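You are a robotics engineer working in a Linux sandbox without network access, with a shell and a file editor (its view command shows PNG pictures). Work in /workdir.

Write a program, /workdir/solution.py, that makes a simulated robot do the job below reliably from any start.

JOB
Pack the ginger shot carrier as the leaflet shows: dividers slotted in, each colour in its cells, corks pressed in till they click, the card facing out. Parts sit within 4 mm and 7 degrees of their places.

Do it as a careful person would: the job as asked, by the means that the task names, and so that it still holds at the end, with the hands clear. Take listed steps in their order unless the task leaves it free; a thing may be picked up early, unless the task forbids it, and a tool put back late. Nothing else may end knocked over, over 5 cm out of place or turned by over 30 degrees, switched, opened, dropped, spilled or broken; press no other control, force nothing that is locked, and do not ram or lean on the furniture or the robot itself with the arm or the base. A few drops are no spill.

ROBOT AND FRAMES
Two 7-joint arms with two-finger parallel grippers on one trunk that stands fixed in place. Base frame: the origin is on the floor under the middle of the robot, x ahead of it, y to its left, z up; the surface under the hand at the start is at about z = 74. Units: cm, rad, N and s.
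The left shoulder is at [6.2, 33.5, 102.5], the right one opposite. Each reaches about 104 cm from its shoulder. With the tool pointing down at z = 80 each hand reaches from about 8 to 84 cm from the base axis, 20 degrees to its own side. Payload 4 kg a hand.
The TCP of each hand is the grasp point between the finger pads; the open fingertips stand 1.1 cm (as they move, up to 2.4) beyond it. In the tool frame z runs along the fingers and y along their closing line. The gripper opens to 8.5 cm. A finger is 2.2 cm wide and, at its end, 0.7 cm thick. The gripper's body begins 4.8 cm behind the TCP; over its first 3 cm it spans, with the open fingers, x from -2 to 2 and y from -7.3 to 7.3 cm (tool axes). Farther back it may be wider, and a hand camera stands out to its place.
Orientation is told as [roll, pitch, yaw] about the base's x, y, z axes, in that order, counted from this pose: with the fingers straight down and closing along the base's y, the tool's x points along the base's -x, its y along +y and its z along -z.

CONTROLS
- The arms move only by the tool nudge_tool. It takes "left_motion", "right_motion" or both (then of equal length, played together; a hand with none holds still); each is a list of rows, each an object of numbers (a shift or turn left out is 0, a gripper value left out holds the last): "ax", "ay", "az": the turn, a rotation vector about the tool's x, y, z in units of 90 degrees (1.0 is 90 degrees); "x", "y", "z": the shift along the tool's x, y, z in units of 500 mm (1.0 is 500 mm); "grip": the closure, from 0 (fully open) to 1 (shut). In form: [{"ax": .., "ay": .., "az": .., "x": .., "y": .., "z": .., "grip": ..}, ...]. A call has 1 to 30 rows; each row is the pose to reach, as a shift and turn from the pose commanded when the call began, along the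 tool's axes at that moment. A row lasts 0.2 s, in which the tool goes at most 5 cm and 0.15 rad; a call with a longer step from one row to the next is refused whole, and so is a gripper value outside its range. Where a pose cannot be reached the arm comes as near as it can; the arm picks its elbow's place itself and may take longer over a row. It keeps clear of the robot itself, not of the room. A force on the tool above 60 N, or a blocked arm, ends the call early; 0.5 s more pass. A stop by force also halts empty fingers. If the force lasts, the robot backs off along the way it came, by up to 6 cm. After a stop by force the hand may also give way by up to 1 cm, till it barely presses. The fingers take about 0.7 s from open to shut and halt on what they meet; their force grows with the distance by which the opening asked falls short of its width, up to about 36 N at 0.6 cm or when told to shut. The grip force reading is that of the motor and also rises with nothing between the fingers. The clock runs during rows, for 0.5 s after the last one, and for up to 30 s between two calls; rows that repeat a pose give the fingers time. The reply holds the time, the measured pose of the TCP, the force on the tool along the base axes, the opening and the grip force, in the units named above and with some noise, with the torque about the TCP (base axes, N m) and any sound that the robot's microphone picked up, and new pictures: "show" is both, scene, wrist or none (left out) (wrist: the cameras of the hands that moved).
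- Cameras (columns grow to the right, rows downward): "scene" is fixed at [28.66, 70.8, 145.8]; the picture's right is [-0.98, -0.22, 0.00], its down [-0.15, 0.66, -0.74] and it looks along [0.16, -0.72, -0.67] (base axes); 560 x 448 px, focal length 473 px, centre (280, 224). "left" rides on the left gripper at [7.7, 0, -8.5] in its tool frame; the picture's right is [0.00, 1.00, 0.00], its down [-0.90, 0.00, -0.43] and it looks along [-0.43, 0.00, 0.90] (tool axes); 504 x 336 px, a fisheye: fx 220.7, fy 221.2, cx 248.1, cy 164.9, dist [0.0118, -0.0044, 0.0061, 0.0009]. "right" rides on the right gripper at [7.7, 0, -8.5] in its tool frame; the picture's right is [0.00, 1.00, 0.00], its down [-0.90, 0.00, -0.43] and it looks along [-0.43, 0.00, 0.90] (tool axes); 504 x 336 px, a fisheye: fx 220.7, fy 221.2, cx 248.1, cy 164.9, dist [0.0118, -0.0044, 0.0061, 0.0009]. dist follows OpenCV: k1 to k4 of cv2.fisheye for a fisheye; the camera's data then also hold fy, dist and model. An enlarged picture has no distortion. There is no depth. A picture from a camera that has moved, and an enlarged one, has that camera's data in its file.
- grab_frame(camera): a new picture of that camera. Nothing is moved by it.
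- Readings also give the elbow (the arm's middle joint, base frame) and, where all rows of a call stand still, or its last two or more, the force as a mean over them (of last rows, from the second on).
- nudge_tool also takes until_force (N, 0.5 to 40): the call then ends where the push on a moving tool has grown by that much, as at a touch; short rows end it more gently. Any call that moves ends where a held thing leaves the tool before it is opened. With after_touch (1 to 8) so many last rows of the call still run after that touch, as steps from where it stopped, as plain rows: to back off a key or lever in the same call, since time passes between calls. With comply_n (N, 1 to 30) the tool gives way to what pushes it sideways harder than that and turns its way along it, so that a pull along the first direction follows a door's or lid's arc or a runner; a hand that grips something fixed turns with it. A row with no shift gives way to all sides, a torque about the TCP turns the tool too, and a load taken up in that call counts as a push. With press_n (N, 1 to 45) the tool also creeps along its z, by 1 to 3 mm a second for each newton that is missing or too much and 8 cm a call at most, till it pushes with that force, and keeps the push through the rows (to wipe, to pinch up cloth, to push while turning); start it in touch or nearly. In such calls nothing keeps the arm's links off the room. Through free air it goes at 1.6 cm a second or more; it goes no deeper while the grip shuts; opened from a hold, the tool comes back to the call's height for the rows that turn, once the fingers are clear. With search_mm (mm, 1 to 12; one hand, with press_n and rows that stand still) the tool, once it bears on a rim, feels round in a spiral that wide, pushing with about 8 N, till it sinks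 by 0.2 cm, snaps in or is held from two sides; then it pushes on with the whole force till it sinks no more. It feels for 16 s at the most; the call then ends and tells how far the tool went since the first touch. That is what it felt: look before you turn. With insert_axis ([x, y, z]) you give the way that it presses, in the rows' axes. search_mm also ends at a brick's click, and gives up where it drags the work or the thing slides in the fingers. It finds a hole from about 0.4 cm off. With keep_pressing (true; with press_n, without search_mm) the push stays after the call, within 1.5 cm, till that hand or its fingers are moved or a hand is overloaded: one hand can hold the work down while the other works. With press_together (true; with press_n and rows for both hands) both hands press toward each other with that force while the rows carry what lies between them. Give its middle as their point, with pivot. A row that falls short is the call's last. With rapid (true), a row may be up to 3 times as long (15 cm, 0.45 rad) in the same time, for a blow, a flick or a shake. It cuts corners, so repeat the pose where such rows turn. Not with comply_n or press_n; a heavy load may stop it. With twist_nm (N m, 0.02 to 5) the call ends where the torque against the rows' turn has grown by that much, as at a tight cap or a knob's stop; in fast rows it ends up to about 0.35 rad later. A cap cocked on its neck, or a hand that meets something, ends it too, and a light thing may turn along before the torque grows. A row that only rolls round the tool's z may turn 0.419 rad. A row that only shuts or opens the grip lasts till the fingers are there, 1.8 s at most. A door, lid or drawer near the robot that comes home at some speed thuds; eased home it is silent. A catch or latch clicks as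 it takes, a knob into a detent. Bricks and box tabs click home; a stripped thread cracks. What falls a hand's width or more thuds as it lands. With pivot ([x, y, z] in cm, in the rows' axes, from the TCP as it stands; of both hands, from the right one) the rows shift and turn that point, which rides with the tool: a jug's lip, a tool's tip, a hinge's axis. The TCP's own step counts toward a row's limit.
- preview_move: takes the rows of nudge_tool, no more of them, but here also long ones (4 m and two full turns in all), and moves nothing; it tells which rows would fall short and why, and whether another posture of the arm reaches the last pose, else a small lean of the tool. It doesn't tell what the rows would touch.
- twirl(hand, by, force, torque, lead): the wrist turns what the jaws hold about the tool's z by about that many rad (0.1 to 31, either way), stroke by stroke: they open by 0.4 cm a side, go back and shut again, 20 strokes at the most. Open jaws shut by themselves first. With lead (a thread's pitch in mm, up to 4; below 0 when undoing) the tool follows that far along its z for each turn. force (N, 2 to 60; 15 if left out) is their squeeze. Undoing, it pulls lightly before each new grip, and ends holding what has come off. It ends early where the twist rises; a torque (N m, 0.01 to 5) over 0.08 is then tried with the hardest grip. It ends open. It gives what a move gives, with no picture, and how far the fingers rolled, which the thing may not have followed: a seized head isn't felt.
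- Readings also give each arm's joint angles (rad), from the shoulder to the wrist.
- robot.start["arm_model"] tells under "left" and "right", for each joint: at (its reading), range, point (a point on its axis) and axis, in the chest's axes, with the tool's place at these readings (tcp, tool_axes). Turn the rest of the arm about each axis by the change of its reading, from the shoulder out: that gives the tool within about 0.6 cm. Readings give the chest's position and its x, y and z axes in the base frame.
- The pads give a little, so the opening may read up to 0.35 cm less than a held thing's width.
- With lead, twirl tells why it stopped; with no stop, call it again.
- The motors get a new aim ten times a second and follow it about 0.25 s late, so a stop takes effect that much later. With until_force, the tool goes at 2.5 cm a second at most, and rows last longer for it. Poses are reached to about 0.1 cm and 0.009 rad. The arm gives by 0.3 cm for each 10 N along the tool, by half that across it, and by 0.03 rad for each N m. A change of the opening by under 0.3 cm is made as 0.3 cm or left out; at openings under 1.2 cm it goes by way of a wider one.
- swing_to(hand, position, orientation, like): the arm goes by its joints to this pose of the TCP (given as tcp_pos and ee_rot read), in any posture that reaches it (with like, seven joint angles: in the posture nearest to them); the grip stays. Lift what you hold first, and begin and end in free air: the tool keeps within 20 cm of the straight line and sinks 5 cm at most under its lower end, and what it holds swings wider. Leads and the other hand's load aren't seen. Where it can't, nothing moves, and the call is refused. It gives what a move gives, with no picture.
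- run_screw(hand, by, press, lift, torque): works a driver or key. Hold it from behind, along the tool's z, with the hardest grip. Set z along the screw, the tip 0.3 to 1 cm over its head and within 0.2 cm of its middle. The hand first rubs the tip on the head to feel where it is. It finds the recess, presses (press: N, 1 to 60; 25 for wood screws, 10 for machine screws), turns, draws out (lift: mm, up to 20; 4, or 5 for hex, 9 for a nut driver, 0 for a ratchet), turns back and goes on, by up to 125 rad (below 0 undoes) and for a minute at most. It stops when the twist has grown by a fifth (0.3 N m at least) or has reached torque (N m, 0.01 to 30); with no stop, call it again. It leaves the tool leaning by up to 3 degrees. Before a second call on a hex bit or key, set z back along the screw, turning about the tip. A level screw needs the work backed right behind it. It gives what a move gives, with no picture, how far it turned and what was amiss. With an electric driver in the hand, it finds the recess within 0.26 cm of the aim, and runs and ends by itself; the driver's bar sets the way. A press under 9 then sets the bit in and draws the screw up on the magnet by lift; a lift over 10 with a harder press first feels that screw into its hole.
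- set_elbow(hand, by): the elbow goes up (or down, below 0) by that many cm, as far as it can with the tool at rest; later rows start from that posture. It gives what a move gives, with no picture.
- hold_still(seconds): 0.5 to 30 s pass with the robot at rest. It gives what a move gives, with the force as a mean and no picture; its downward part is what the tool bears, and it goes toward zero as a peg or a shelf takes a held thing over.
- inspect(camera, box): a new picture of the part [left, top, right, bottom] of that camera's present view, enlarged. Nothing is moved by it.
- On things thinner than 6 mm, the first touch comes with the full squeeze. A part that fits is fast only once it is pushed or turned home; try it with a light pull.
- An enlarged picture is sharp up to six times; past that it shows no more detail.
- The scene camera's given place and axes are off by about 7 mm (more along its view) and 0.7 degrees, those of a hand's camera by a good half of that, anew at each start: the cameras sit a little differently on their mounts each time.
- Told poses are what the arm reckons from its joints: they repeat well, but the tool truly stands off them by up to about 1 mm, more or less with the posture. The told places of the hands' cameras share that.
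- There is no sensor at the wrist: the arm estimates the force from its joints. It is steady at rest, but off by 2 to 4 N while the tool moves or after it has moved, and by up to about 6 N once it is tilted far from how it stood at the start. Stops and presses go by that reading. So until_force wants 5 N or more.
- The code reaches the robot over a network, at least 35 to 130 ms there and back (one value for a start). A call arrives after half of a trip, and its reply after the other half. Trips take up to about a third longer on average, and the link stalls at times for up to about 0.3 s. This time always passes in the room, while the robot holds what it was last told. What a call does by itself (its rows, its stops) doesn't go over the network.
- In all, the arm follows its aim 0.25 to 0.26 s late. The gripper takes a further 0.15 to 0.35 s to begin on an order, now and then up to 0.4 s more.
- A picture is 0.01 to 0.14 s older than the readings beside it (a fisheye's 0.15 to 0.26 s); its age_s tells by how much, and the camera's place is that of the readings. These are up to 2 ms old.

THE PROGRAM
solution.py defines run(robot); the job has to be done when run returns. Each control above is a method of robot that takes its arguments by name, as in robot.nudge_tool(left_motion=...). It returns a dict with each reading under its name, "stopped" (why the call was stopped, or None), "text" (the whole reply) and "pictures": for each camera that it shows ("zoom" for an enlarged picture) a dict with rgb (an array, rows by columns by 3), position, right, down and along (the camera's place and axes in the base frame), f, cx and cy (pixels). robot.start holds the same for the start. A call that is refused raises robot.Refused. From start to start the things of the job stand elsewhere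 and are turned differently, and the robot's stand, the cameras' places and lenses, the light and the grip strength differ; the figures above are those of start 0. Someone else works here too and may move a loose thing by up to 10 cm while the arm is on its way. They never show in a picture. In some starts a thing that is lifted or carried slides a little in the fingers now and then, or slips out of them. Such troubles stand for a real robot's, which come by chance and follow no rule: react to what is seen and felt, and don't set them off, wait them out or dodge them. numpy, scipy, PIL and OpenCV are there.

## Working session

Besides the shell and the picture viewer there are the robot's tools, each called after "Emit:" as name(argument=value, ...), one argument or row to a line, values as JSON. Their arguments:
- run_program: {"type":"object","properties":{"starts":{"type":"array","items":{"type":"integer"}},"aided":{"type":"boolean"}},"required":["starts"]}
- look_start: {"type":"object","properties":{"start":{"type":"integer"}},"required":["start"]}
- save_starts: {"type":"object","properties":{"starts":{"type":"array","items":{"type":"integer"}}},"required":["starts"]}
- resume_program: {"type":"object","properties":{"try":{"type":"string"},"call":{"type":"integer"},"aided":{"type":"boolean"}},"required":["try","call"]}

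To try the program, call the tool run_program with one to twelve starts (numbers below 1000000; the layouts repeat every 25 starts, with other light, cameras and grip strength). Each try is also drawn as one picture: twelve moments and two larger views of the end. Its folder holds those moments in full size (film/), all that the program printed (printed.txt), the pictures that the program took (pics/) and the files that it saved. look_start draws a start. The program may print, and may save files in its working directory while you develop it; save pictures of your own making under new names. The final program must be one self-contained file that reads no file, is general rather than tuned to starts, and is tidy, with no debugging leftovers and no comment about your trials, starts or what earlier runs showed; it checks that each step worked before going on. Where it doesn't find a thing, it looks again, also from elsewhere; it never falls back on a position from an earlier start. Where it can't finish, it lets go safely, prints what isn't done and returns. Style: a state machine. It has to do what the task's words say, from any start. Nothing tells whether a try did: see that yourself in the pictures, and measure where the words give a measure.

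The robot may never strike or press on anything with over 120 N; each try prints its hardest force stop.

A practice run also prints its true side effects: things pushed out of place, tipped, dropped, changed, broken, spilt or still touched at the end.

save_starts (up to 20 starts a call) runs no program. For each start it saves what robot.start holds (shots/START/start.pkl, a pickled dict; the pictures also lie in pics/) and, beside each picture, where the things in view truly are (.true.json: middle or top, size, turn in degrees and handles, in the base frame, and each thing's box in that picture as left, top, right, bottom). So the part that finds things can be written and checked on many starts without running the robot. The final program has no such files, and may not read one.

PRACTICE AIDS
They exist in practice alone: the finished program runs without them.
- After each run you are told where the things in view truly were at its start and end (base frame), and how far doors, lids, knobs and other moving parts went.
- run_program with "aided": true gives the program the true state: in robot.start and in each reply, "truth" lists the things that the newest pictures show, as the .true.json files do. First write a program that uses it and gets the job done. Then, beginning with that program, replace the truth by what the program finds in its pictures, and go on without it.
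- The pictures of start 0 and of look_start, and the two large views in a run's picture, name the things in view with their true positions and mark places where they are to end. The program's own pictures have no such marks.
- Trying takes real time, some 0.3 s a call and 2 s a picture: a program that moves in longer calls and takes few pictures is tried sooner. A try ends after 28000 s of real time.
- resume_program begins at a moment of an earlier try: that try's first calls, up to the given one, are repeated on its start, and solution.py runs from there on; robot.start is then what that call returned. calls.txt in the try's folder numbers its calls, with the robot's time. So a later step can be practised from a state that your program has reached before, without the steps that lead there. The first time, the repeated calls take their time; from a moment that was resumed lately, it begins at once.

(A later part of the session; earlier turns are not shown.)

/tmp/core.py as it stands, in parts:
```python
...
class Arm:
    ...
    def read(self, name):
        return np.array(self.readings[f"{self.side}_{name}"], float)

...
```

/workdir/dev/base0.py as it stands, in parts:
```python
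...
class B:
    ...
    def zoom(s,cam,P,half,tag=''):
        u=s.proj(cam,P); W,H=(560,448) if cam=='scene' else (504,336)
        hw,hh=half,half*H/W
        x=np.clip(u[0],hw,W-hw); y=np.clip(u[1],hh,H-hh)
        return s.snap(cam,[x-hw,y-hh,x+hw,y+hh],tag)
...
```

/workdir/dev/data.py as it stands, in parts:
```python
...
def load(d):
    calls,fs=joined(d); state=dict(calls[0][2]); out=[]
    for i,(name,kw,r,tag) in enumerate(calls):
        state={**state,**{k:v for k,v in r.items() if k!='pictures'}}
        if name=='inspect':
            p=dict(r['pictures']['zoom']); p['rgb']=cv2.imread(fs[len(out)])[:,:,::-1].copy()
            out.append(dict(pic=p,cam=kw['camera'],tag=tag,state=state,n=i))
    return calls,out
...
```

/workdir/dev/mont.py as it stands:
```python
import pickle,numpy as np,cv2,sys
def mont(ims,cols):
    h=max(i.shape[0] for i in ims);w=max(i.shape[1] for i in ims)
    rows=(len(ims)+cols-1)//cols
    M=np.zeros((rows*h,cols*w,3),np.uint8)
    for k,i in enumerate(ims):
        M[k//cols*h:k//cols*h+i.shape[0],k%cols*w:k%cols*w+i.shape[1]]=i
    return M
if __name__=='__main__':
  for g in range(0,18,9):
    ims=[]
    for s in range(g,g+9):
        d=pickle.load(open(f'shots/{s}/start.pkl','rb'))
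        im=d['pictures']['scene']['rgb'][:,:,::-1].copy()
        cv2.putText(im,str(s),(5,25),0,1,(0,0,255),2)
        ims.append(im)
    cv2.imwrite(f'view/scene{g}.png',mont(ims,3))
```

Emit:
run_program(
  starts=[1000,1001,1004,1009,1012,1016,1017,1018,1020,1021,1022,1024],
)

```text
start 1000: the program ran to its end; ended at 932 s after 567 calls; force stops 0; side effects: none; picture: runs/039_start1000/film.png
truly, at the start (base frame, cm): short divider middle [48.0, 34.0, 78.1], turned -90.0 degrees; short divider middle [48.0, 20.0, 78.1], turned -90.0 degrees; handle divider middle [57.0, 27.0, 81.2], turned -90.0 degrees; ginger shot bottle middle [40.4, -27.6, 79.6], turned -174.0 degrees; ginger shot bottle middle [38.2, 38.0, 79.6], turned 78.0 degrees; turmeric shot bottle middle [50.1, -32.3, 79.6], turned -113.0 degrees; turmeric shot bottle middle [51.3, -20.8, 79.6], turned -69.0 degrees; beetroot shot bottle middle [27.5, 22.3, 79.6], turned -174.0 degrees; beetroot shot bottle middle [34.3, -26.0, 79.6], turned -96.0 degrees; label card middle [57.5, 1.0, 77.6], turned -90.0 degrees; cork stopper middle [49.9, -37.6, 76.3], turned -4.0 degrees; cork stopper middle [63.1, -24.8, 75.3], turned 133.0 degrees; cork stopper middle [69.0, -33.0, 75.3], turned 80.0 degrees; cork stopper middle [25.4, -22.6, 76.3], turned 11.0 degrees; cork stopper middle [36.4, -42.1, 75.4], turned -170.0 degrees; cork stopper middle [66.2, -19.8, 75.3], turned -43.0 degrees
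truly, at the end (base frame, cm): short divider middle [43.1, 3.6, 78.7], turned 180.0 degrees; short divider middle [43.1, -1.5, 78.7], turned 0.0 degrees; handle divider middle [43.1, 1.0, 81.8], turned -90.0 degrees; ginger shot bottle middle [45.5, 6.3, 80.2], turned 97.0 degrees; ginger shot bottle middle [40.7, 6.3, 80.2], turned -12.0 degrees; turmeric shot bottle middle [40.6, 1.2, 80.2], turned 68.0 degrees; turmeric shot bottle middle [45.6, 1.1, 80.2], turned -159.0 degrees; beetroot shot bottle middle [45.6, -3.8, 80.2], turned -84.0 degrees; beetroot shot bottle middle [40.6, -4.0, 80.2], turned -6.0 degrees; label card middle [37.2, 1.0, 79.6], turned -90.0 degrees; cork stopper middle [45.6, 1.1, 84.9], turned 157.0 degrees; cork stopper middle [40.7, 6.3, 84.9], turned -49.0 degrees; cork stopper middle [45.6, -3.8, 84.9], turned -46.0 degrees; cork stopper middle [45.5, 6.3, 84.9], turned -164.0 degrees; cork stopper middle [40.6, -4.0, 84.9], turned 136.0 degrees; cork stopper middle [40.6, 1.2, 84.9], turned 79.0 degrees
The carrier is packed.

start 1001: the program ran to its end; ended at 822 s after 489 calls; force stops 0; side effects: none; picture: runs/039_start1001/film.png
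truly, at the start (base frame, cm): short divider middle [53.0, 29.0, 78.1], turned -90.0 degrees; short divider middle [53.0, 15.0, 78.1], turned -90.0 degrees; handle divider middle [62.0, 22.0, 81.2], turned -90.0 degrees; ginger shot bottle middle [37.1, -17.5, 79.6], turned 45.0 degrees; ginger shot bottle middle [57.9, 11.1, 79.6], turned 112.0 degrees; turmeric shot bottle middle [53.6, -50.1, 75.9], turned -176.0 degrees; turmeric shot bottle middle [35.5, -26.3, 79.6], turned -109.0 degrees; beetroot shot bottle middle [39.9, 16.8, 79.6], turned -143.0 degrees; beetroot shot bottle middle [33.7, -37.9, 79.6], turned -164.0 degrees; label card middle [62.5, -4.0, 77.6], turned -90.0 degrees; cork stopper middle [37.3, -2.4, 76.3], turned 157.0 degrees; cork stopper middle [53.2, -26.5, 76.3], turned 5.0 degrees; cork stopper middle [42.8, -24.1, 76.3], turned 127.0 degrees; cork stopper middle [38.5, -44.0, 76.3], turned 134.0 degrees; cork stopper middle [44.8, -32.9, 76.3], turned -141.0 degrees; cork stopper middle [51.6, -37.4, 76.3], turned 73.0 degrees
truly, at the end (base frame, cm): short divider middle [48.0, -1.4, 78.7], turned 180.0 degrees; short divider middle [47.9, -6.5, 78.7], turned 0.0 degrees; handle divider middle [48.0, -4.0, 81.8], turned -90.0 degrees; ginger shot bottle middle [50.5, 1.2, 80.2], turned -46.0 degrees; ginger shot bottle middle [45.5, 1.1, 80.2], turned 22.0 degrees; turmeric shot bottle middle [45.5, -3.8, 80.2], turned 105.0 degrees; turmeric shot bottle middle [50.6, -3.8, 80.2], turned 160.0 degrees; beetroot shot bottle middle [50.5, -9.1, 80.2], turned -53.0 degrees; beetroot shot bottle middle [45.5, -8.9, 80.2], turned -74.0 degrees; label card middle [42.1, -4.0, 79.6], turned -90.0 degrees; cork stopper middle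 [50.5, 1.2, 84.9], turned -23.0 degrees; cork stopper middle [50.6, -3.8, 84.9], turned -176.0 degrees; cork stopper middle [45.5, 1.1, 84.9], turned -52.0 degrees; cork stopper middle [45.5, -8.9, 84.9], turned -47.0 degrees; cork stopper middle [45.5, -3.8, 84.9], turned 39.0 degrees; cork stopper middle [50.5, -9.1, 84.9], turned -106.0 degrees
The carrier is packed.

start 1004: the program ran to its end; ended at 803 s after 494 calls; force stops 0; side effects: none; picture: runs/039_start1004/film.png
truly, at the start (base frame, cm): short divider middle [53.0, 39.0, 78.1], turned -90.0 degrees; short divider middle [53.0, 25.0, 78.1], turned -90.0 degrees; handle divider middle [62.0, 32.0, 81.2], turned -90.0 degrees; ginger shot bottle middle [37.5, 17.7, 79.6], turned 53.0 degrees; ginger shot bottle middle [72.8, 40.3, 75.9], turned -88.0 degrees; turmeric shot bottle middle [48.1, -19.3, 79.6], turned 133.0 degrees; turmeric shot bottle middle [54.3, -34.3, 79.6], turned -166.0 degrees; beetroot shot bottle middle [48.5, 26.9, 79.6], turned 115.0 degrees; beetroot shot bottle middle [39.9, -27.8, 79.6], turned 178.0 degrees; label card middle [62.5, 6.0, 77.6], turned -90.0 degrees; cork stopper middle [38.0, 0.9, 76.3], turned -168.0 degrees; cork stopper middle [58.3, -19.4, 76.3], turned 175.0 degrees; cork stopper middle [50.2, -24.9, 76.3], turned 6.0 degrees; cork stopper middle [56.5, -12.7, 76.3], turned -55.0 degrees; cork stopper middle [40.9, -9.0, 76.3], turned 138.0 degrees; cork stopper middle [68.0, -20.7, 75.3], turned 87.0 degrees
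truly, at the end (base frame, cm): short divider middle [48.0, 8.7, 78.7], turned -180.0 degrees; short divider middle [48.0, 3.6, 78.7], turned 0.0 degrees; handle divider middle [48.0, 6.0, 81.8], turned -90.0 degrees; ginger shot bottle middle [50.7, 11.2, 80.2], turned -128.0 degrees; ginger shot bottle middle [45.7, 11.1, 80.2], turned 171.0 degrees; turmeric shot bottle middle [50.6, 6.2, 80.2], turned 43.0 degrees; turmeric shot bottle middle [45.6, 6.2, 80.2], turned 14.0 degrees; beetroot shot bottle middle [50.5, 1.1, 80.2], turned -155.0 degrees; beetroot shot bottle middle [45.6, 1.0, 80.2], turned -92.0 degrees; label card middle [42.1, 6.0, 79.6], turned -90.0 degrees; cork stopper middle [50.7, 11.2, 84.9], turned 12.0 degrees; cork stopper middle [45.6, 6.2, 84.9], turned -4.0 degrees; cork stopper middle [50.6, 6.2, 84.9], turned 127.0 degrees; cork stopper middle [45.7, 11.1, 84.9], turned -43.0 degrees; cork stopper middle [45.6, 1.0, 84.9], turned -95.0 degrees; wiper cage middle [52.0, -75.0, 77.5], turned -90.0 degrees
The carrier is packed.

start 1009: the program ran to its end; ended at 769 s after 502 calls; force stops 0; side effects: none; picture: runs/039_start1009/film.png
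truly, at the start (base frame, cm): short divider middle [53.0, 34.0, 78.1], turned -90.0 degrees; short divider middle [53.0, 20.0, 78.1], turned -90.0 degrees; handle divider middle [62.0, 27.0, 81.2], turned -90.0 degrees; ginger shot bottle middle [35.6, 12.4, 79.6], turned -20.0 degrees; ginger shot bottle middle [34.9, 5.6, 79.6], turned -97.0 degrees; turmeric shot bottle middle [36.4, -4.1, 79.6], turned 125.0 degrees; turmeric shot bottle middle [31.9, -20.4, 79.6], turned 49.0 degrees; beetroot shot bottle middle [37.4, 28.5, 79.6], turned -157.0 degrees; beetroot shot bottle middle [66.2, -46.4, 75.9], turned -179.0 degrees; label card middle [62.5, 1.0, 77.6], turned -90.0 degrees; cork stopper middle [51.0, -28.5, 76.3], turned -135.0 degrees; cork stopper middle [33.1, -30.1, 76.3], turned -74.0 degrees; cork stopper middle [68.0, -33.3, 75.3], turned -49.0 degrees; cork stopper middle [54.9, -39.8, 76.3], turned -77.0 degrees; cork stopper middle [44.0, -28.0, 76.3], turned 100.0 degrees; cork stopper middle [56.9, -25.6, 76.3], turned 135.0 degrees
truly, at the end (base frame, cm): short divider middle [48.1, 3.7, 78.7], turned -180.0 degrees; short divider middle [48.1, -1.5, 78.7], turned 0.0 degrees; handle divider middle [48.0, 1.0, 81.8], turned -90.0 degrees; ginger shot bottle middle [45.7, 6.3, 80.2], turned 160.0 degrees; ginger shot bottle middle [50.7, 6.2, 80.2], turned 83.0 degrees; turmeric shot bottle middle [50.6, 1.2, 80.2], turned -55.0 degrees; turmeric shot bottle middle [45.5, 1.2, 80.2], turned 139.0 degrees; beetroot shot bottle middle [50.7, -3.8, 80.2], turned -67.0 degrees; beetroot shot bottle middle [45.6, -4.0, 80.2], turned -10.0 degrees; label card middle [42.1, 1.1, 79.6], turned -90.0 degrees; cork stopper middle [50.6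, 1.2, 84.9], turned 47.0 degrees; cork stopper middle [45.5, 1.2, 84.9], turned 105.0 degrees; cork stopper middle [50.7, -3.8, 84.9], turned 130.0 degrees; cork stopper middle [45.6, -4.0, 84.9], turned 103.0 degrees; cork stopper middle [45.7, 6.3, 84.9], turned -80.0 degrees; cork stopper middle [50.7, 6.2, 84.9], turned -45.0 degrees
The short divider slipped out of the fingers.
The carrier is packed.

start 1012: the program ran to its end; ended at 839 s after 502 calls; force stops 0; side effects: none; picture: runs/039_start1012/film.png
truly, at the start (base frame, cm): short divider middle [53.0, 29.0, 78.1], turned -90.0 degrees; short divider middle [53.0, 15.0, 78.1], turned -90.0 degrees; handle divider middle [62.0, 22.0, 81.2], turned -90.0 degrees; ginger shot bottle middle [56.2, -27.6, 79.6], turned 6.0 degrees; ginger shot bottle middle [48.9, 20.0, 79.6], turned -156.0 degrees; turmeric shot bottle middle [49.5, -29.9, 79.6], turned -105.0 degrees; turmeric shot bottle middle [30.8, -17.2, 79.6], turned 128.0 degrees; beetroot shot bottle middle [46.0, 26.2, 79.6], turned -15.0 degrees; beetroot shot bottle middle [41.7, -32.1, 79.6], turned 171.0 degrees; label card middle [62.5, -4.0, 77.6], turned -90.0 degrees; cork stopper middle [35.5, -8.1, 76.3], turned -60.0 degrees; cork stopper middle [37.2, -17.0, 76.3], turned -157.0 degrees; cork stopper middle [30.4, -23.6, 76.3], turned 0.0 degrees; cork stopper middle [33.9, -36.8, 76.3], turned 117.0 degrees; cork stopper middle [66.2, -34.6, 76.3], turned 128.0 degrees; cork stopper middle [48.8, -44.0, 76.3], turned -114.0 degrees
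truly, at the end (base frame, cm): short divider middle [48.1, -6.5, 78.7], turned 180.0 degrees; short divider middle [48.1, -1.4, 78.7], turned -180.0 degrees; handle divider middle [48.1, -4.0, 81.8], turned -90.0 degrees; ginger shot bottle middle [45.7, 1.3, 80.2], turned 96.0 degrees; ginger shot bottle middle [50.7, 1.1, 80.2], turned 24.0 degrees; turmeric shot bottle middle [45.7, -3.9, 80.2], turned 75.0 degrees; turmeric shot bottle middle [50.6, -3.8, 80.2], turned -52.0 degrees; beetroot shot bottle middle [45.8, -8.9, 80.2], turned -105.0 degrees; beetroot shot bottle middle [50.6, -8.9, 80.2], turned -10.0 degrees; label card middle [42.2, -3.9, 79.6], turned -90.0 degrees; cork stopper middle [50.7, 1.1, 84.9], turned -133.0 degrees; cork stopper middle [45.7, 1.3, 84.9], turned 26.0 degrees; cork stopper middle [50.6, -3.8, 84.9], turned -179.0 degrees; cork stopper middle [50.6, -8.9, 84.9], turned -78.0 degrees; cork stopper middle [45.7, -3.9, 84.9], turned -52.0 degrees; cork stopper middle [45.8, -8.9, 84.9], turned 66.0 degrees
The short divider slipped out of the fingers.
The carrier is packed.

start 1016: the program ran to its end; ended at 860 s after 532 calls; force stops 0; side effects: none; picture: runs/039_start1016/film.png
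truly, at the start (base frame, cm): short divider middle [48.0, 29.0, 78.1], turned -90.0 degrees; short divider middle [48.0, 15.0, 78.1], turned -90.0 degrees; handle divider middle [57.0, 22.0, 81.2], turned -90.0 degrees; ginger shot bottle middle [48.0, -25.9, 79.6], turned 132.0 degrees; ginger shot bottle middle [61.3, 17.5, 79.6], turned -155.0 degrees; turmeric shot bottle middle [34.2, -42.8, 79.6], turned 12.0 degrees; turmeric shot bottle middle [27.7, -23.1, 79.6], turned -141.0 degrees; beetroot shot bottle middle [32.7, 20.1, 79.6], turned -73.0 degrees; beetroot shot bottle middle [44.6, -39.6, 79.6], turned 143.0 degrees; label card middle [57.5, -4.0, 77.6], turned -90.0 degrees; cork stopper middle [39.4, 11.5, 76.3], turned 40.0 degrees; cork stopper middle [33.8, -3.3, 76.3], turned 12.0 degrees; cork stopper middle [26.8, -16.1, 76.3], turned -57.0 degrees; cork stopper middle [35.5, -19.5, 76.3], turned 110.0 degrees; cork stopper middle [39.9, -27.4, 76.3], turned -106.0 degrees; cork stopper middle [67.9, -35.0, 75.3], turned 68.0 degrees
truly, at the end (base frame, cm): short divider middle [43.1, -1.4, 78.7], turned -180.0 degrees; short divider middle [43.1, -6.5, 78.7], turned 0.0 degrees; handle divider middle [43.2, -4.0, 81.8], turned -90.0 degrees; ginger shot bottle middle [45.7, 1.1, 80.2], turned 42.0 degrees; ginger shot bottle middle [40.6, 1.1, 80.2], turned 112.0 degrees; turmeric shot bottle middle [40.6, -3.9, 80.2], turned -168.0 degrees; turmeric shot bottle middle [45.7, -4.0, 80.2], turned 133.0 degrees; beetroot shot bottle middle [45.6, -9.0, 80.2], turned 17.0 degrees; beetroot shot bottle middle [40.6, -9.1, 80.2], turned -127.0 degrees; label card middle [37.1, -4.0, 79.6], turned -90.0 degrees; cork stopper middle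 [40.6, 1.1, 84.9], turned -50.0 degrees; cork stopper middle [45.7, 1.1, 84.9], turned -166.0 degrees; cork stopper middle [40.6, -3.9, 84.9], turned 124.0 degrees; cork stopper middle [45.7, -4.0, 84.9], turned 22.0 degrees; cork stopper middle [45.6, -9.0, 84.9], turned 76.0 degrees; cork stopper middle [40.6, -9.1, 84.9], turned -166.0 degrees
The short divider slipped out of the fingers.
The carrier is packed.

start 1017: the program ran to its end; ended at 708 s after 449 calls; force stops 0; side effects: none; picture: runs/039_start1017/film.png
truly, at the start (base frame, cm): short divider middle [53.0, 39.0, 78.1], turned -90.0 degrees; short divider middle [53.0, 25.0, 78.1], turned -90.0 degrees; handle divider middle [62.0, 32.0, 81.2], turned -90.0 degrees; ginger shot bottle middle [34.4, 2.5, 79.6], turned -33.0 degrees; ginger shot bottle middle [66.3, 34.5, 79.6], turned -174.0 degrees; turmeric shot bottle middle [55.6, -31.3, 79.6], turned 68.0 degrees; turmeric shot bottle middle [40.9, -15.3, 79.6], turned -87.0 degrees; beetroot shot bottle middle [36.1, -4.3, 79.6], turned -67.0 degrees; beetroot shot bottle middle [34.8, -23.4, 79.6], turned 162.0 degrees; label card middle [62.5, 6.0, 77.6], turned -90.0 degrees; cork stopper middle [49.2, -16.8, 76.3], turned -107.0 degrees; cork stopper middle [54.4, -21.6, 76.3], turned -38.0 degrees; cork stopper middle [64.2, -36.3, 75.3], turned 48.0 degrees; cork stopper middle [47.7, -32.5, 76.3], turned 5.0 degrees; cork stopper middle [39.4, -29.8, 76.3], turned -146.0 degrees; cork stopper middle [49.4, -22.2, 76.3], turned 104.0 degrees
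truly, at the end (base frame, cm): short divider middle [48.1, 8.7, 78.7], turned -180.0 degrees; short divider middle [48.1, 3.6, 78.7], turned 0.0 degrees; handle divider middle [48.0, 6.1, 81.8], turned -90.0 degrees; ginger shot bottle middle [50.6, 11.2, 80.2], turned 146.0 degrees; ginger shot bottle middle [45.6, 11.3, 80.2], turned 6.0 degrees; turmeric shot bottle middle [45.6, 6.1, 80.2], turned -111.0 degrees; turmeric shot bottle middle [50.7, 6.2, 80.2], turned -178.0 degrees; beetroot shot bottle middle [50.6, 1.1, 80.2], turned 113.0 degrees; beetroot shot bottle middle [45.5, 1.1, 80.2], turned -18.0 degrees; label card middle [42.1, 6.0, 79.6], turned -90.0 degrees; cork stopper middle [50.6, 11.2, 84.9], turned 120.0 degrees; cork stopper middle [50.7, 6.2, 84.9], turned 146.0 degrees; cork stopper middle [45.5, 1.1, 84.9], turned 137.0 degrees; cork stopper middle [50.6, 1.1, 84.9], turned -176.0 degrees; cork stopper middle [45.6, 6.1, 84.9], turned 34.0 degrees; cork stopper middle [45.6, 11.3, 84.9], turned -77.0 degrees
The carrier is packed.

start 1018: the program ran to its end; ended at 758 s after 473 calls; force stops 0; side effects: none; picture: runs/039_start1018/film.png
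truly, at the start (base frame, cm): short divider middle [58.0, 34.0, 78.1], turned -90.0 degrees; short divider middle [58.0, 20.0, 78.1], turned -90.0 degrees; handle divider middle [67.0, 27.0, 81.2], turned -90.0 degrees; ginger shot bottle middle [42.1, -9.0, 79.6], turned 75.0 degrees; ginger shot bottle middle [46.2, 29.5, 79.6], turned -70.0 degrees; turmeric shot bottle middle [56.7, -39.0, 79.6], turned 162.0 degrees; turmeric shot bottle middle [61.9, -30.8, 79.6], turned -172.0 degrees; beetroot shot bottle middle [62.9, 40.5, 79.6], turned 134.0 degrees; beetroot shot bottle middle [65.0, -46.3, 75.9], turned 0.0 degrees; label card middle [67.5, 1.0, 77.6], turned -90.0 degrees; cork stopper middle [42.1, -33.0, 76.3], turned 128.0 degrees; cork stopper middle [67.5, -17.3, 76.7], turned 90.0 degrees; cork stopper middle [71.7, -17.6, 76.3], turned 90.0 degrees; cork stopper middle [50.1, -29.3, 76.3], turned 176.0 degrees; cork stopper middle [48.6, -21.6, 76.3], turned -68.0 degrees; cork stopper middle [60.5, -22.9, 76.3], turned 62.0 degrees
truly, at the end (base frame, cm): short divider middle [53.1, 3.6, 78.7], turned -180.0 degrees; short divider middle [53.1, -1.5, 78.7], turned -180.0 degrees; handle divider middle [53.1, 1.1, 81.8], turned -90.0 degrees; ginger shot bottle middle [55.6, 6.2, 80.2], turned -14.0 degrees; ginger shot bottle middle [50.6, 6.2, 80.2], turned -160.0 degrees; turmeric shot bottle middle [50.6, 1.2, 80.2], turned -17.0 degrees; turmeric shot bottle middle [55.6, 1.2, 80.2], turned 98.0 degrees; beetroot shot bottle middle [55.7, -3.9, 80.2], turned -141.0 degrees; beetroot shot bottle middle [50.7, -4.0, 80.2], turned 145.0 degrees; label card middle [47.2, 1.0, 79.6], turned -90.0 degrees; cork stopper middle [50.7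, -4.0, 84.9], turned -52.0 degrees; cork stopper middle [50.6, 6.2, 84.9], turned -90.0 degrees; cork stopper middle [50.6, 1.2, 84.9], turned -90.0 degrees; cork stopper middle [55.7, -3.9, 84.9], turned -2.0 degrees; cork stopper middle [55.6, 6.2, 84.9], turned 95.0 degrees; cork stopper middle [55.6, 1.2, 84.9], turned -131.0 degrees
The carrier is packed.

start 1020: the program ran to its end; ended at 792 s after 492 calls; force stops 0; side effects: none; picture: runs/039_start1020/film.png
truly, at the start (base frame, cm): short divider middle [48.0, 34.0, 78.1], turned -90.0 degrees; short divider middle [48.0, 20.0, 78.1], turned -90.0 degrees; handle divider middle [57.0, 27.0, 81.2], turned -90.0 degrees; ginger shot bottle middle [31.5, 4.4, 79.6], turned 24.0 degrees; ginger shot bottle middle [29.0, 22.1, 79.6], turned 124.0 degrees; turmeric shot bottle middle [38.0, -24.4, 79.6], turned -97.0 degrees; turmeric shot bottle middle [25.9, -24.6, 79.6], turned 105.0 degrees; beetroot shot bottle middle [52.1, 40.0, 79.6], turned 111.0 degrees; beetroot shot bottle middle [68.4, -32.6, 75.9], turned 92.0 degrees; label card middle [57.5, 1.0, 77.6], turned -90.0 degrees; cork stopper middle [51.8, -22.3, 76.3], turned -103.0 degrees; cork stopper middle [46.2, -19.3, 76.3], turned 175.0 degrees; cork stopper middle [33.3, -13.5, 76.3], turned -4.0 degrees; cork stopper middle [44.9, -33.2, 76.3], turned 13.0 degrees; cork stopper middle [35.2, -31.4, 76.3], turned 64.0 degrees; cork stopper middle [54.1, -41.3, 75.3], turned 7.0 degrees
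truly, at the end (base frame, cm): short divider middle [43.1, 3.6, 78.7], turned 180.0 degrees; short divider middle [43.1, -1.4, 78.7], turned 0.0 degrees; handle divider middle [43.1, 1.0, 81.8], turned -90.0 degrees; ginger shot bottle middle [45.6, 6.3, 80.2], turned -156.0 degrees; ginger shot bottle middle [40.7, 6.2, 80.2], turned -56.0 degrees; turmeric shot bottle middle [45.6, 1.1, 80.2], turned 173.0 degrees; turmeric shot bottle middle [40.5, 1.0, 80.2], turned -75.0 degrees; beetroot shot bottle middle [45.6, -3.8, 80.2], turned -159.0 degrees; beetroot shot bottle middle [40.6, -4.0, 80.2], turned 104.0 degrees; label card middle [37.1, 1.1, 79.6], turned -90.0 degrees; cork stopper middle [45.6, 1.1, 84.9], turned 77.0 degrees; cork stopper middle [40.7, 6.2, 84.9], turned -3.0 degrees; cork stopper middle [45.6, 6.3, 84.9], turned -94.0 degrees; cork stopper middle [45.6, -3.8, 84.9], turned -166.0 degrees; cork stopper middle [40.5, 1.0, 84.9], turned -116.0 degrees; cork stopper middle [40.6, -4.0, 84.9], turned 93.0 degrees
The carrier is packed.

start 1021: the program ran to its end; ended at 873 s after 539 calls; force stops 0; side effects: none; picture: runs/039_start1021/film.png
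truly, at the start (base frame, cm): short divider middle [58.0, 29.0, 78.1], turned -90.0 degrees; short divider middle [58.0, 15.0, 78.1], turned -90.0 degrees; handle divider middle [67.0, 22.0, 81.2], turned -90.0 degrees; ginger shot bottle middle [36.8, -24.7, 79.6], turned 61.0 degrees; ginger shot bottle middle [35.5, 28.1, 79.6], turned -151.0 degrees; turmeric shot bottle middle [37.9, -12.1, 79.6], turned -177.0 degrees; turmeric shot bottle middle [36.5, -1.2, 79.6], turned -83.0 degrees; beetroot shot bottle middle [50.5, 21.6, 79.6], turned 17.0 degrees; beetroot shot bottle middle [58.2, -31.6, 79.6], turned 92.0 degrees; label card middle [67.5, -4.0, 77.6], turned -90.0 degrees; cork stopper middle [42.9, -29.7, 76.3], turned 156.0 degrees; cork stopper middle [73.4, -37.2, 75.2], turned 151.0 degrees; cork stopper middle [59.6, -39.5, 76.3], turned -55.0 degrees; cork stopper middle [50.5, -33.9, 76.3], turned -177.0 degrees; cork stopper middle [57.2, -24.9, 76.3], turned -106.0 degrees; cork stopper middle [42.6, -43.9, 76.3], turned -137.0 degrees
truly, at the end (base frame, cm): short divider middle [53.1, -1.3, 78.7], turned 180.0 degrees; short divider middle [53.1, -6.5, 78.7], turned -180.0 degrees; handle divider middle [53.1, -4.0, 81.8], turned -90.0 degrees; ginger shot bottle middle [55.8, 1.1, 80.2], turned -29.0 degrees; ginger shot bottle middle [50.7, 1.2, 80.2], turned 116.0 degrees; turmeric shot bottle middle [50.7, -4.0, 80.2], turned -87.0 degrees; turmeric shot bottle middle [55.6, -3.9, 80.2], turned 96.0 degrees; beetroot shot bottle middle [55.7, -9.0, 80.2], turned 107.0 degrees; beetroot shot bottle middle [50.7, -9.0, 80.2], turned -178.0 degrees; label card middle [47.2, -3.9, 79.6], turned -90.0 degrees; cork stopper middle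 [50.7, 1.2, 84.9], turned -25.0 degrees; cork stopper middle [50.7, -9.0, 84.9], turned -14.0 degrees; cork stopper middle [50.7, -4.0, 84.9], turned 127.0 degrees; cork stopper middle [55.6, -3.9, 84.9], turned 2.0 degrees; cork stopper middle [55.8, 1.1, 84.9], turned 77.0 degrees; cork stopper middle [55.7, -9.0, 84.9], turned -2.0 degrees
The carrier is packed.

start 1022: the program ran to its end; ended at 875 s after 534 calls; force stops 0; side effects: none; picture: runs/039_start1022/film.png
truly, at the start (base frame, cm): short divider middle [58.0, 34.0, 78.1], turned -90.0 degrees; short divider middle [58.0, 20.0, 78.1], turned -90.0 degrees; handle divider middle [67.0, 27.0, 81.2], turned -90.0 degrees; ginger shot bottle middle [62.0, -18.1, 79.6], turned 104.0 degrees; ginger shot bottle middle [49.0, 21.4, 79.6], turned -56.0 degrees; turmeric shot bottle middle [38.4, -25.0, 79.6], turned -129.0 degrees; turmeric shot bottle middle [52.0, -25.1, 79.6], turned -5.0 degrees; beetroot shot bottle middle [35.2, 12.3, 79.6], turned -33.0 degrees; beetroot shot bottle middle [45.6, -39.8, 79.6], turned -157.0 degrees; label card middle [67.5, 1.0, 77.6], turned -90.0 degrees; cork stopper middle [46.4, -26.4, 76.3], turned 176.0 degrees; cork stopper middle [73.5, -22.2, 75.2], turned 75.0 degrees; cork stopper middle [38.9, -13.8, 76.3], turned -29.0 degrees; cork stopper middle [61.4, -28.6, 76.3], turned -50.0 degrees; cork stopper middle [62.0, -39.4, 76.3], turned 82.0 degrees; cork stopper middle [71.1, -37.8, 76.3], turned -29.0 degrees
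truly, at the end (base frame, cm): short divider middle [53.1, 3.6, 78.7], turned 180.0 degrees; short divider middle [53.1, -1.4, 78.7], turned 0.0 degrees; handle divider middle [53.0, 1.1, 81.8], turned -90.0 degrees; ginger shot bottle middle [50.5, 6.2, 80.2], turned -167.0 degrees; ginger shot bottle middle [55.7, 6.3, 80.2], turned 124.0 degrees; turmeric shot bottle middle [50.6, 1.2, 80.2], turned 50.0 degrees; turmeric shot bottle middle [55.6, 1.1, 80.2], turned 175.0 degrees; beetroot shot bottle middle [55.8, -3.9, 80.2], turned 57.0 degrees; beetroot shot bottle middle [50.7, -3.9, 80.2], turned -72.0 degrees; label card middle [47.1, 1.1, 79.6], turned -90.0 degrees; cork stopper middle [50.5, 6.2, 84.9], turned -3.0 degrees; cork stopper middle [50.7, -3.9, 84.9], turned -105.0 degrees; cork stopper middle [55.7, 6.3, 84.9], turned 155.0 degrees; cork stopper middle [55.6, 1.1, 84.9], turned 129.0 degrees; cork stopper middle [50.6, 1.2, 84.9], turned -100.0 degrees; cork stopper middle [55.8, -3.9, 84.9], turned 166.0 degrees
The cork slipped out of the fingers.
The cork slipped out of the fingers.
The carrier is packed.

start 1024: the program ran to its end; ended at 848 s after 518 calls; force stops 0; side effects: none; picture: runs/039_start1024/film.png
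truly, at the start (base frame, cm): short divider middle [48.0, 24.0, 78.1], turned -90.0 degrees; short divider middle [48.0, 10.0, 78.1], turned -90.0 degrees; handle divider middle [57.0, 17.0, 81.2], turned -90.0 degrees; ginger shot bottle middle [32.1, -10.2, 79.6], turned -159.0 degrees; ginger shot bottle middle [26.7, 15.1, 79.6], turned -46.0 degrees; turmeric shot bottle middle [26.8, -39.5, 79.6], turned 123.0 degrees; turmeric shot bottle middle [35.1, -38.9, 79.6], turned -82.0 degrees; beetroot shot bottle middle [30.2, 1.9, 79.6], turned 46.0 degrees; beetroot shot bottle middle [34.1, -21.3, 79.6], turned -83.0 degrees; label card middle [57.5, -9.0, 77.6], turned -90.0 degrees; cork stopper middle [47.6, -33.6, 76.3], turned 166.0 degrees; cork stopper middle [33.2, -47.7, 76.3], turned -109.0 degrees; cork stopper middle [62.8, -51.3, 75.3], turned -53.0 degrees; cork stopper middle [63.1, -37.8, 75.3], turned 114.0 degrees; cork stopper middle [28.8, -24.8, 76.3], turned 16.0 degrees; cork stopper middle [45.3, -47.9, 76.3], turned 100.0 degrees
truly, at the end (base frame, cm): short divider middle [43.1, -6.4, 78.7], turned -180.0 degrees; short divider middle [43.1, -11.5, 78.7], turned 0.0 degrees; handle divider middle [43.0, -9.0, 81.8], turned -90.0 degrees; ginger shot bottle middle [45.7, -3.6, 80.2], turned 21.0 degrees; ginger shot bottle middle [40.6, -3.8, 80.2], turned -147.0 degrees; turmeric shot bottle middle [40.6, -8.9, 80.2], turned -57.0 degrees; turmeric shot bottle middle [45.6, -9.0, 80.2], turned -172.0 degrees; beetroot shot bottle middle [40.5, -14.1, 80.2], turned -149.0 degrees; beetroot shot bottle middle [45.6, -14.1, 80.2], turned 98.0 degrees; label card middle [37.1, -9.0, 79.6], turned -90.0 degrees; cork stopper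 middle [40.6, -3.8, 84.9], turned -14.0 degrees; cork stopper middle [45.6, -14.1, 84.9], turned 0.0 degrees; cork stopper middle [40.5, -14.1, 84.9], turned 173.0 degrees; cork stopper middle [45.6, -9.0, 84.9], turned -85.0 degrees; cork stopper middle [45.7, -3.6, 84.9], turned -163.0 degrees; cork stopper middle [40.6, -8.9, 84.9], turned -79.0 degrees
The ginger bottle slipped out of the fingers.
The beetroot bottle slipped out of the fingers.
The cork slipped out of the fingers.
The carrier is packed.
```

View /workdir/runs/039_start1004/film.png

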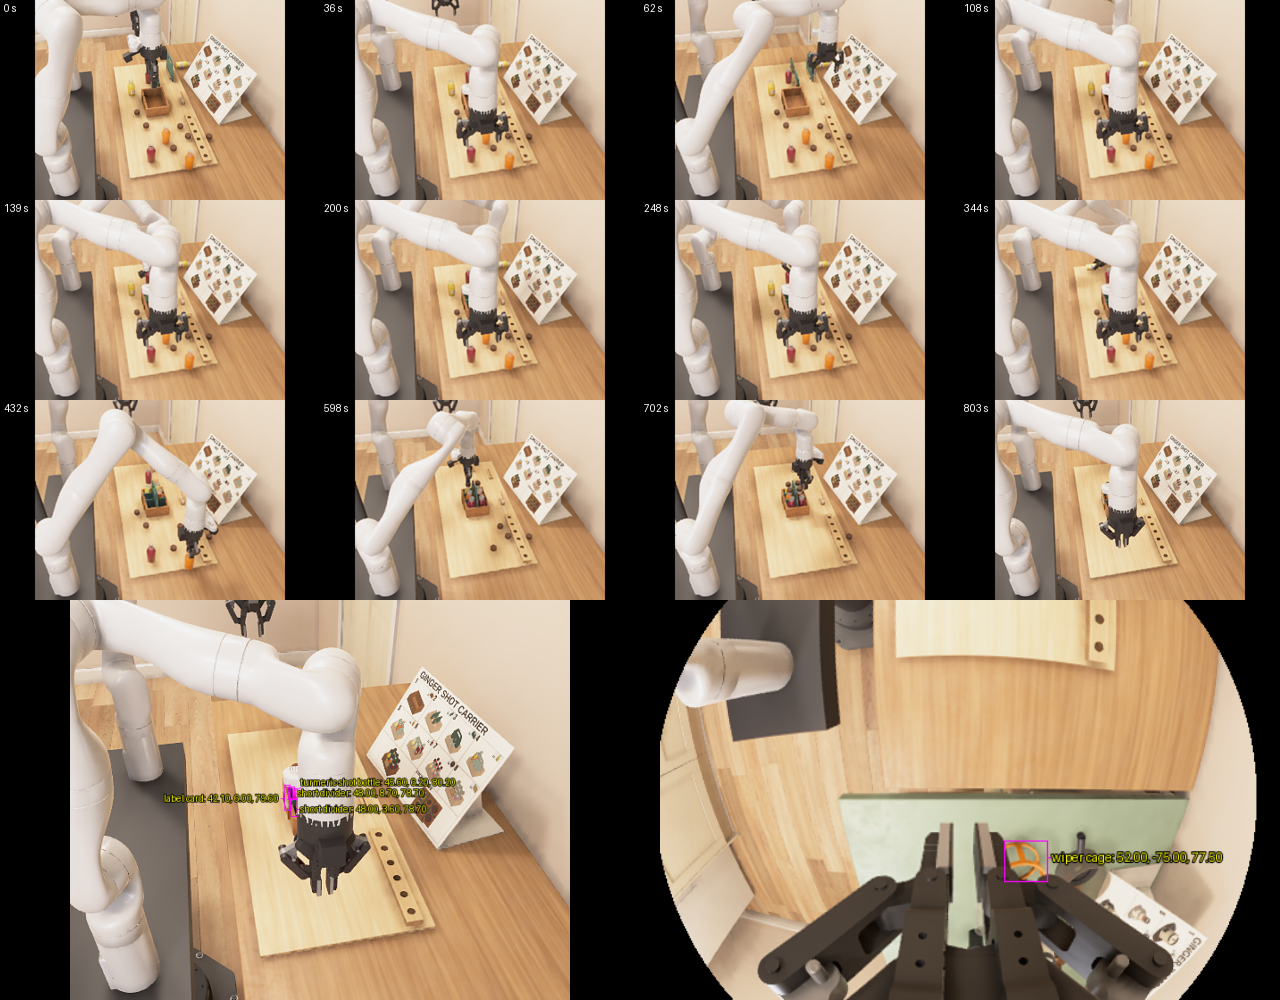

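```bash
cd /workdir; ls runs/039_start1004 runs/039_start1004/film; cat > dev/errs.py <<'E'
"""errs.py prefixes : bottle errors against the dividers, from the truth of aided runs"""
import sys,glob,pickle,numpy as np
np.set_printoptions(precision=2,suppress=True,linewidth=200)
E={}
for pat in sys.argv[1:]:
 for d in sorted(glob.glob('/workdir/runs/'+pat+'*')):
  try: C=pickle.load(open(d+'/calls.pkl','rb'))
  except Exception: continue
  if 'is packed' not in open(d+'/printed.txt').read(): continue
  last={}
  for name,kw,r,tag in C:
    if name!='inspect' or 'truth' not in r: continue
    T=r['truth']['things'] if isinstance(r['truth'],dict) else r['truth']
    if tag=='check' and len([t for t in T if t['centre'][2]>80 and 'bottle' in t['name']])>=len(last): last=[t for t in T if t['centre'][2]>80 and 'bottle' in t['name']]; div=[t for t in T if 'divider' in t['name']] or div; names={t['name'] for t in T}
  h=[t for t in div if t['name'].startswith('hand')]; s=[t for t in div if t['name'].startswith('short')]
  if not h or len(s)<2: continue
  c=np.array([h[0]['centre'][0],np.mean([t['centre'][1] for t in s])])
  for t in last:
    v=np.array(t['centre'][:2])-c; k=(int(np.sign(v[0])),int(round(v[1]/5.1))); E.setdefault(k,[]).append(v-[2.55*k[0],5.1*k[1]])
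for k,v in sorted(E.items()): v=np.array(v); print(k,len(v),'mean',v.mean(0),'sd',v.std(0),'max',np.linalg.norm(v,axis=1).max().round(2))
print(names); print(T[0])
E
python3 dev/errs.py 033 036 037 038
```

```text
runs/039_start1004:
calls.txt
film
film.png
pics
printed.txt
solution.py

runs/039_start1004/film:
00_0s.png
01_36s.png
02_62s.png
03_108s.png
04_139s.png
05_200s.png
06_248s.png
07_344s.png
08_432s.png
09_598s.png
10_702s.png
11_803s.png
(-1, -1) 25 mean [0.08 0.04] sd [0.07 0.07] max 0.21
(-1, 0) 25 mean [0.09 0.03] sd [0.07 0.08] max 0.29
(-1, 1) 25 mean [0.08 0.04] sd [0.07 0.08] max 0.21
(1, -1) 25 mean [0.   0.05] sd [0.07 0.08] max 0.25
(1, 0) 25 mean [-0.01  0.03] sd [0.09 0.08] max 0.21
(1, 1) 25 mean [-0.01  0.03] sd [0.07 0.05] max 0.16
{'cork stopper', 'turmeric shot bottle', 'ginger shot bottle', 'handle divider', 'beetroot shot bottle', 'short divider', 'label card'}
{'name': 'short divider', 'centre': [48.1, 8.7, 78.7], 'size': [10.4, 0.5, 6.2], 'yaw': -180.0, 'tilt': 0, 'foot_top_z': [75.6, 81.8]}
```

```bash
cd /workdir; cat > dev/ends.py <<'E'
"""ends.py prefix out : the last wide look at the crate in each run"""
import sys,glob,cv2,json,numpy as np
from mont import mont
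ims=[]
for d in sorted(glob.glob('/workdir/runs/'+sys.argv[1]+'*')):
    fs=sorted(glob.glob(d+'/pics/*zoom.png'),key=lambda f:int(f.split('/')[-1].split('_')[0]))
    im=cv2.resize(cv2.imread(fs[int(sys.argv[3]) if len(sys.argv)>3 else -4]),(330,330),interpolation=cv2.INTER_AREA)
    cv2.putText(im,d.split('start')[1],(4,22),0,.8,(0,0,255),2); ims.append(im)
cv2.imwrite(sys.argv[2],mont(ims,4))
E
dev/P ends.py 039 /workdir/view/ends039.png -4
```

```text
(no output)
```

View /workdir/view/ends039.png

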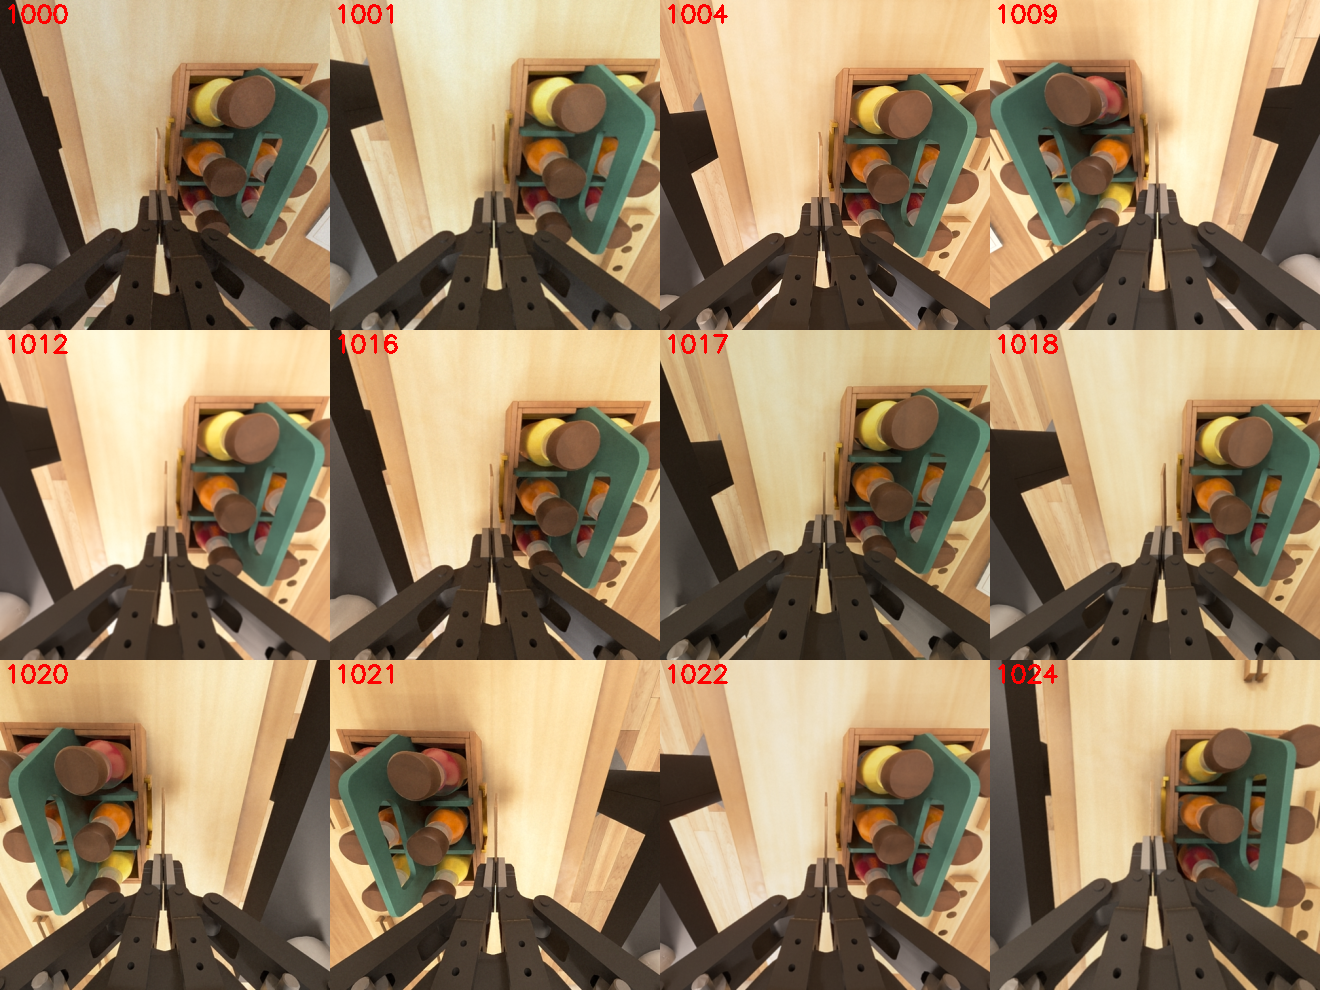

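```bash
cd /workdir; cp solution.py /tmp/solution_039.py; cat runs/0[2-3]*/printed.txt | grep slipped | sort | uniq -c; grep -l "card slipped" runs/*/printed.txt; ls -d runs/0[23]* | wc -l; grep -l "is packed" runs/0[23]*/printed.txt | wc -l; dev/P slips.py 02 030 031 038 2>&1 | cut -c1-170
```

```text
     13 The beetroot bottle slipped out of the fingers.
      1 The card slipped out of the fingers.
     37 The cork slipped out of the fingers.
     16 The ginger bottle slipped out of the fingers.
     12 The handle divider slipped out of the fingers.
     30 The short divider slipped out of the fingers.
     15 The turmeric bottle slipped out of the fingers.
runs/031_start10/printed.txt
89
58
021_start10 #135 call1 row5/6 moved[-0.   0.   7.9] pitch-0.0  short di from[58.  34.  78.1] -> [0. 0. 0.] T0
021_start23 #158 call2 row1/2 moved[ 0.   0.  10.6] pitch-0.0  handle d from[62.  32.  81.2] -> [-6.3  0.1 -4.6] T90
021_start8 #93 call1 row6/6 moved[-0.   0.  10.3] pitch-0.0  short di from[48.  20.  78.1] -> [0. 0. 0.] T0
023_start23 #8 call2 row1/2 moved[-0.   0.  11.6] pitch0.0  handle d from[62.  32.  81.2] -> [-2.1 -0.2  0.4] T21
030_start0 #131 call1 row5/6 moved[0.  0.1 7.9] pitch-0.0  short di from[48.  34.  78.1] -> [0.3 0.5 0. ] T7
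030_start0 #283 call1 row4/9 moved[-0.  -0.   6.4] pitch-0.3  beetroot from[27.5 22.3 79.6] -> [ 0.1 -0.2  0. ] T0
030_start0 #528 call2 row11/21 moved[-1.2 10.4 14.2] pitch0.0 thud cork sto from[ 44.  -34.9  76.3] -> [-1.2  8.9  0. ] T0
030_start6 #440 call2 row3/21 moved[ 0.5  2.7 14.2] pitch-0.0 thud cork sto from[ 36.7 -18.9  76.3] -> [0.3 0.9 0. ] T0
030_start8 #194 call1 row6/9 moved[ 0.  -0.   9.5] pitch0.0  ginger s from[27.9  5.4 79.6] -> [-0.1  0.2  0. ] T0
031_start10 #586 call1 row2/2 moved[-0.   0.1  3.3] pitch-0.0  label ca from[67.5  1.  77.6] -> [ 0.  -0.1  0. ] T0
031_start13 #92 call1 row5/6 moved[ 0.  -0.1  7. ] pitch-0.0  short di from[58.  15.  78.1] -> [0.  0.3 0. ] T0
031_start13 #300 call1 row8/8 moved[ 0.  -0.1 14.3] pitch0.0  cork sto from[ 54.1 -22.8  76.3] -> [0.1 0.  0. ] T0
031_start13 #335 call1 row6/9 moved[ 0.  -0.   9.5] pitch-0.0  cork sto from[ 56.4 -28.3  76.3] -> [-1.6 -1.6  0.1] T90
031_start14 #212 call1 row6/8 moved[0.1 0.  9. ] pitch-0.0  turmeric from[ 57.3 -24.5  79.6] -> [0.1 0.  0. ] T0
031_start15 #256 call1 row7/7 moved[ 0.  -0.  12.1] pitch0.0  turmeric from[ 34.3 -34.7  79.6] -> [ 0.3 -0.6  0. ] T0
031_start20 #86 call2 row4/16 moved[-1.9 -6.8 10.2] pitch0.0  short di from[48.  20.  78.1] -> [-4.4 -3.8 -2.9] T90
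031_start23 #86 call2 row5/16 moved[-2.1 -7.8 10.1] pitch-0.0  short di from[53.  25.  78.1] -> [ 3.2 -3.3 -2. ] T104
031_start23 #251 call1 row8/8 moved[-0.  -0.  12.6] pitch-0.3  ginger s from[ 31.4 -30.8  79.6] -> [ -925.1     1.4 -6076.9] T54
031_start24 #312 call2 row6/21 moved[-1.6  7.  16.2] pitch-0.0 thud cork sto from[ 47.6 -33.6  76.3] -> [-1.2  5.   0. ] T0
038_start205 #275 call3 row4/22 moved[ 1.2 22.9 11.1] pitch0.0 thud turmeric from[ 37.5 -50.1  75.9] -> [-1.  17.1  1. ] T90
038_start210 #352 call2 row1/4 moved[-2.2 -2.6  3.3] pitch0.6  beetroot from[46.1 38.1 76.9] -> [-2.2 -2.7  0. ] T90
038_start223 #379 call1 row10/18 moved[ 0.2 13.6  3. ] pitch-0.0  cork sto from[ 34.1 -23.6  76.3] -> [0.2 9.1 0. ] T0
038_start223 #481 call1 row7/15 moved[-7.   0.7  4. ] pitch0.5  cork sto from[ 73.  -34.   75.3] -> [-3.9 -0.3  0. ] T60
```

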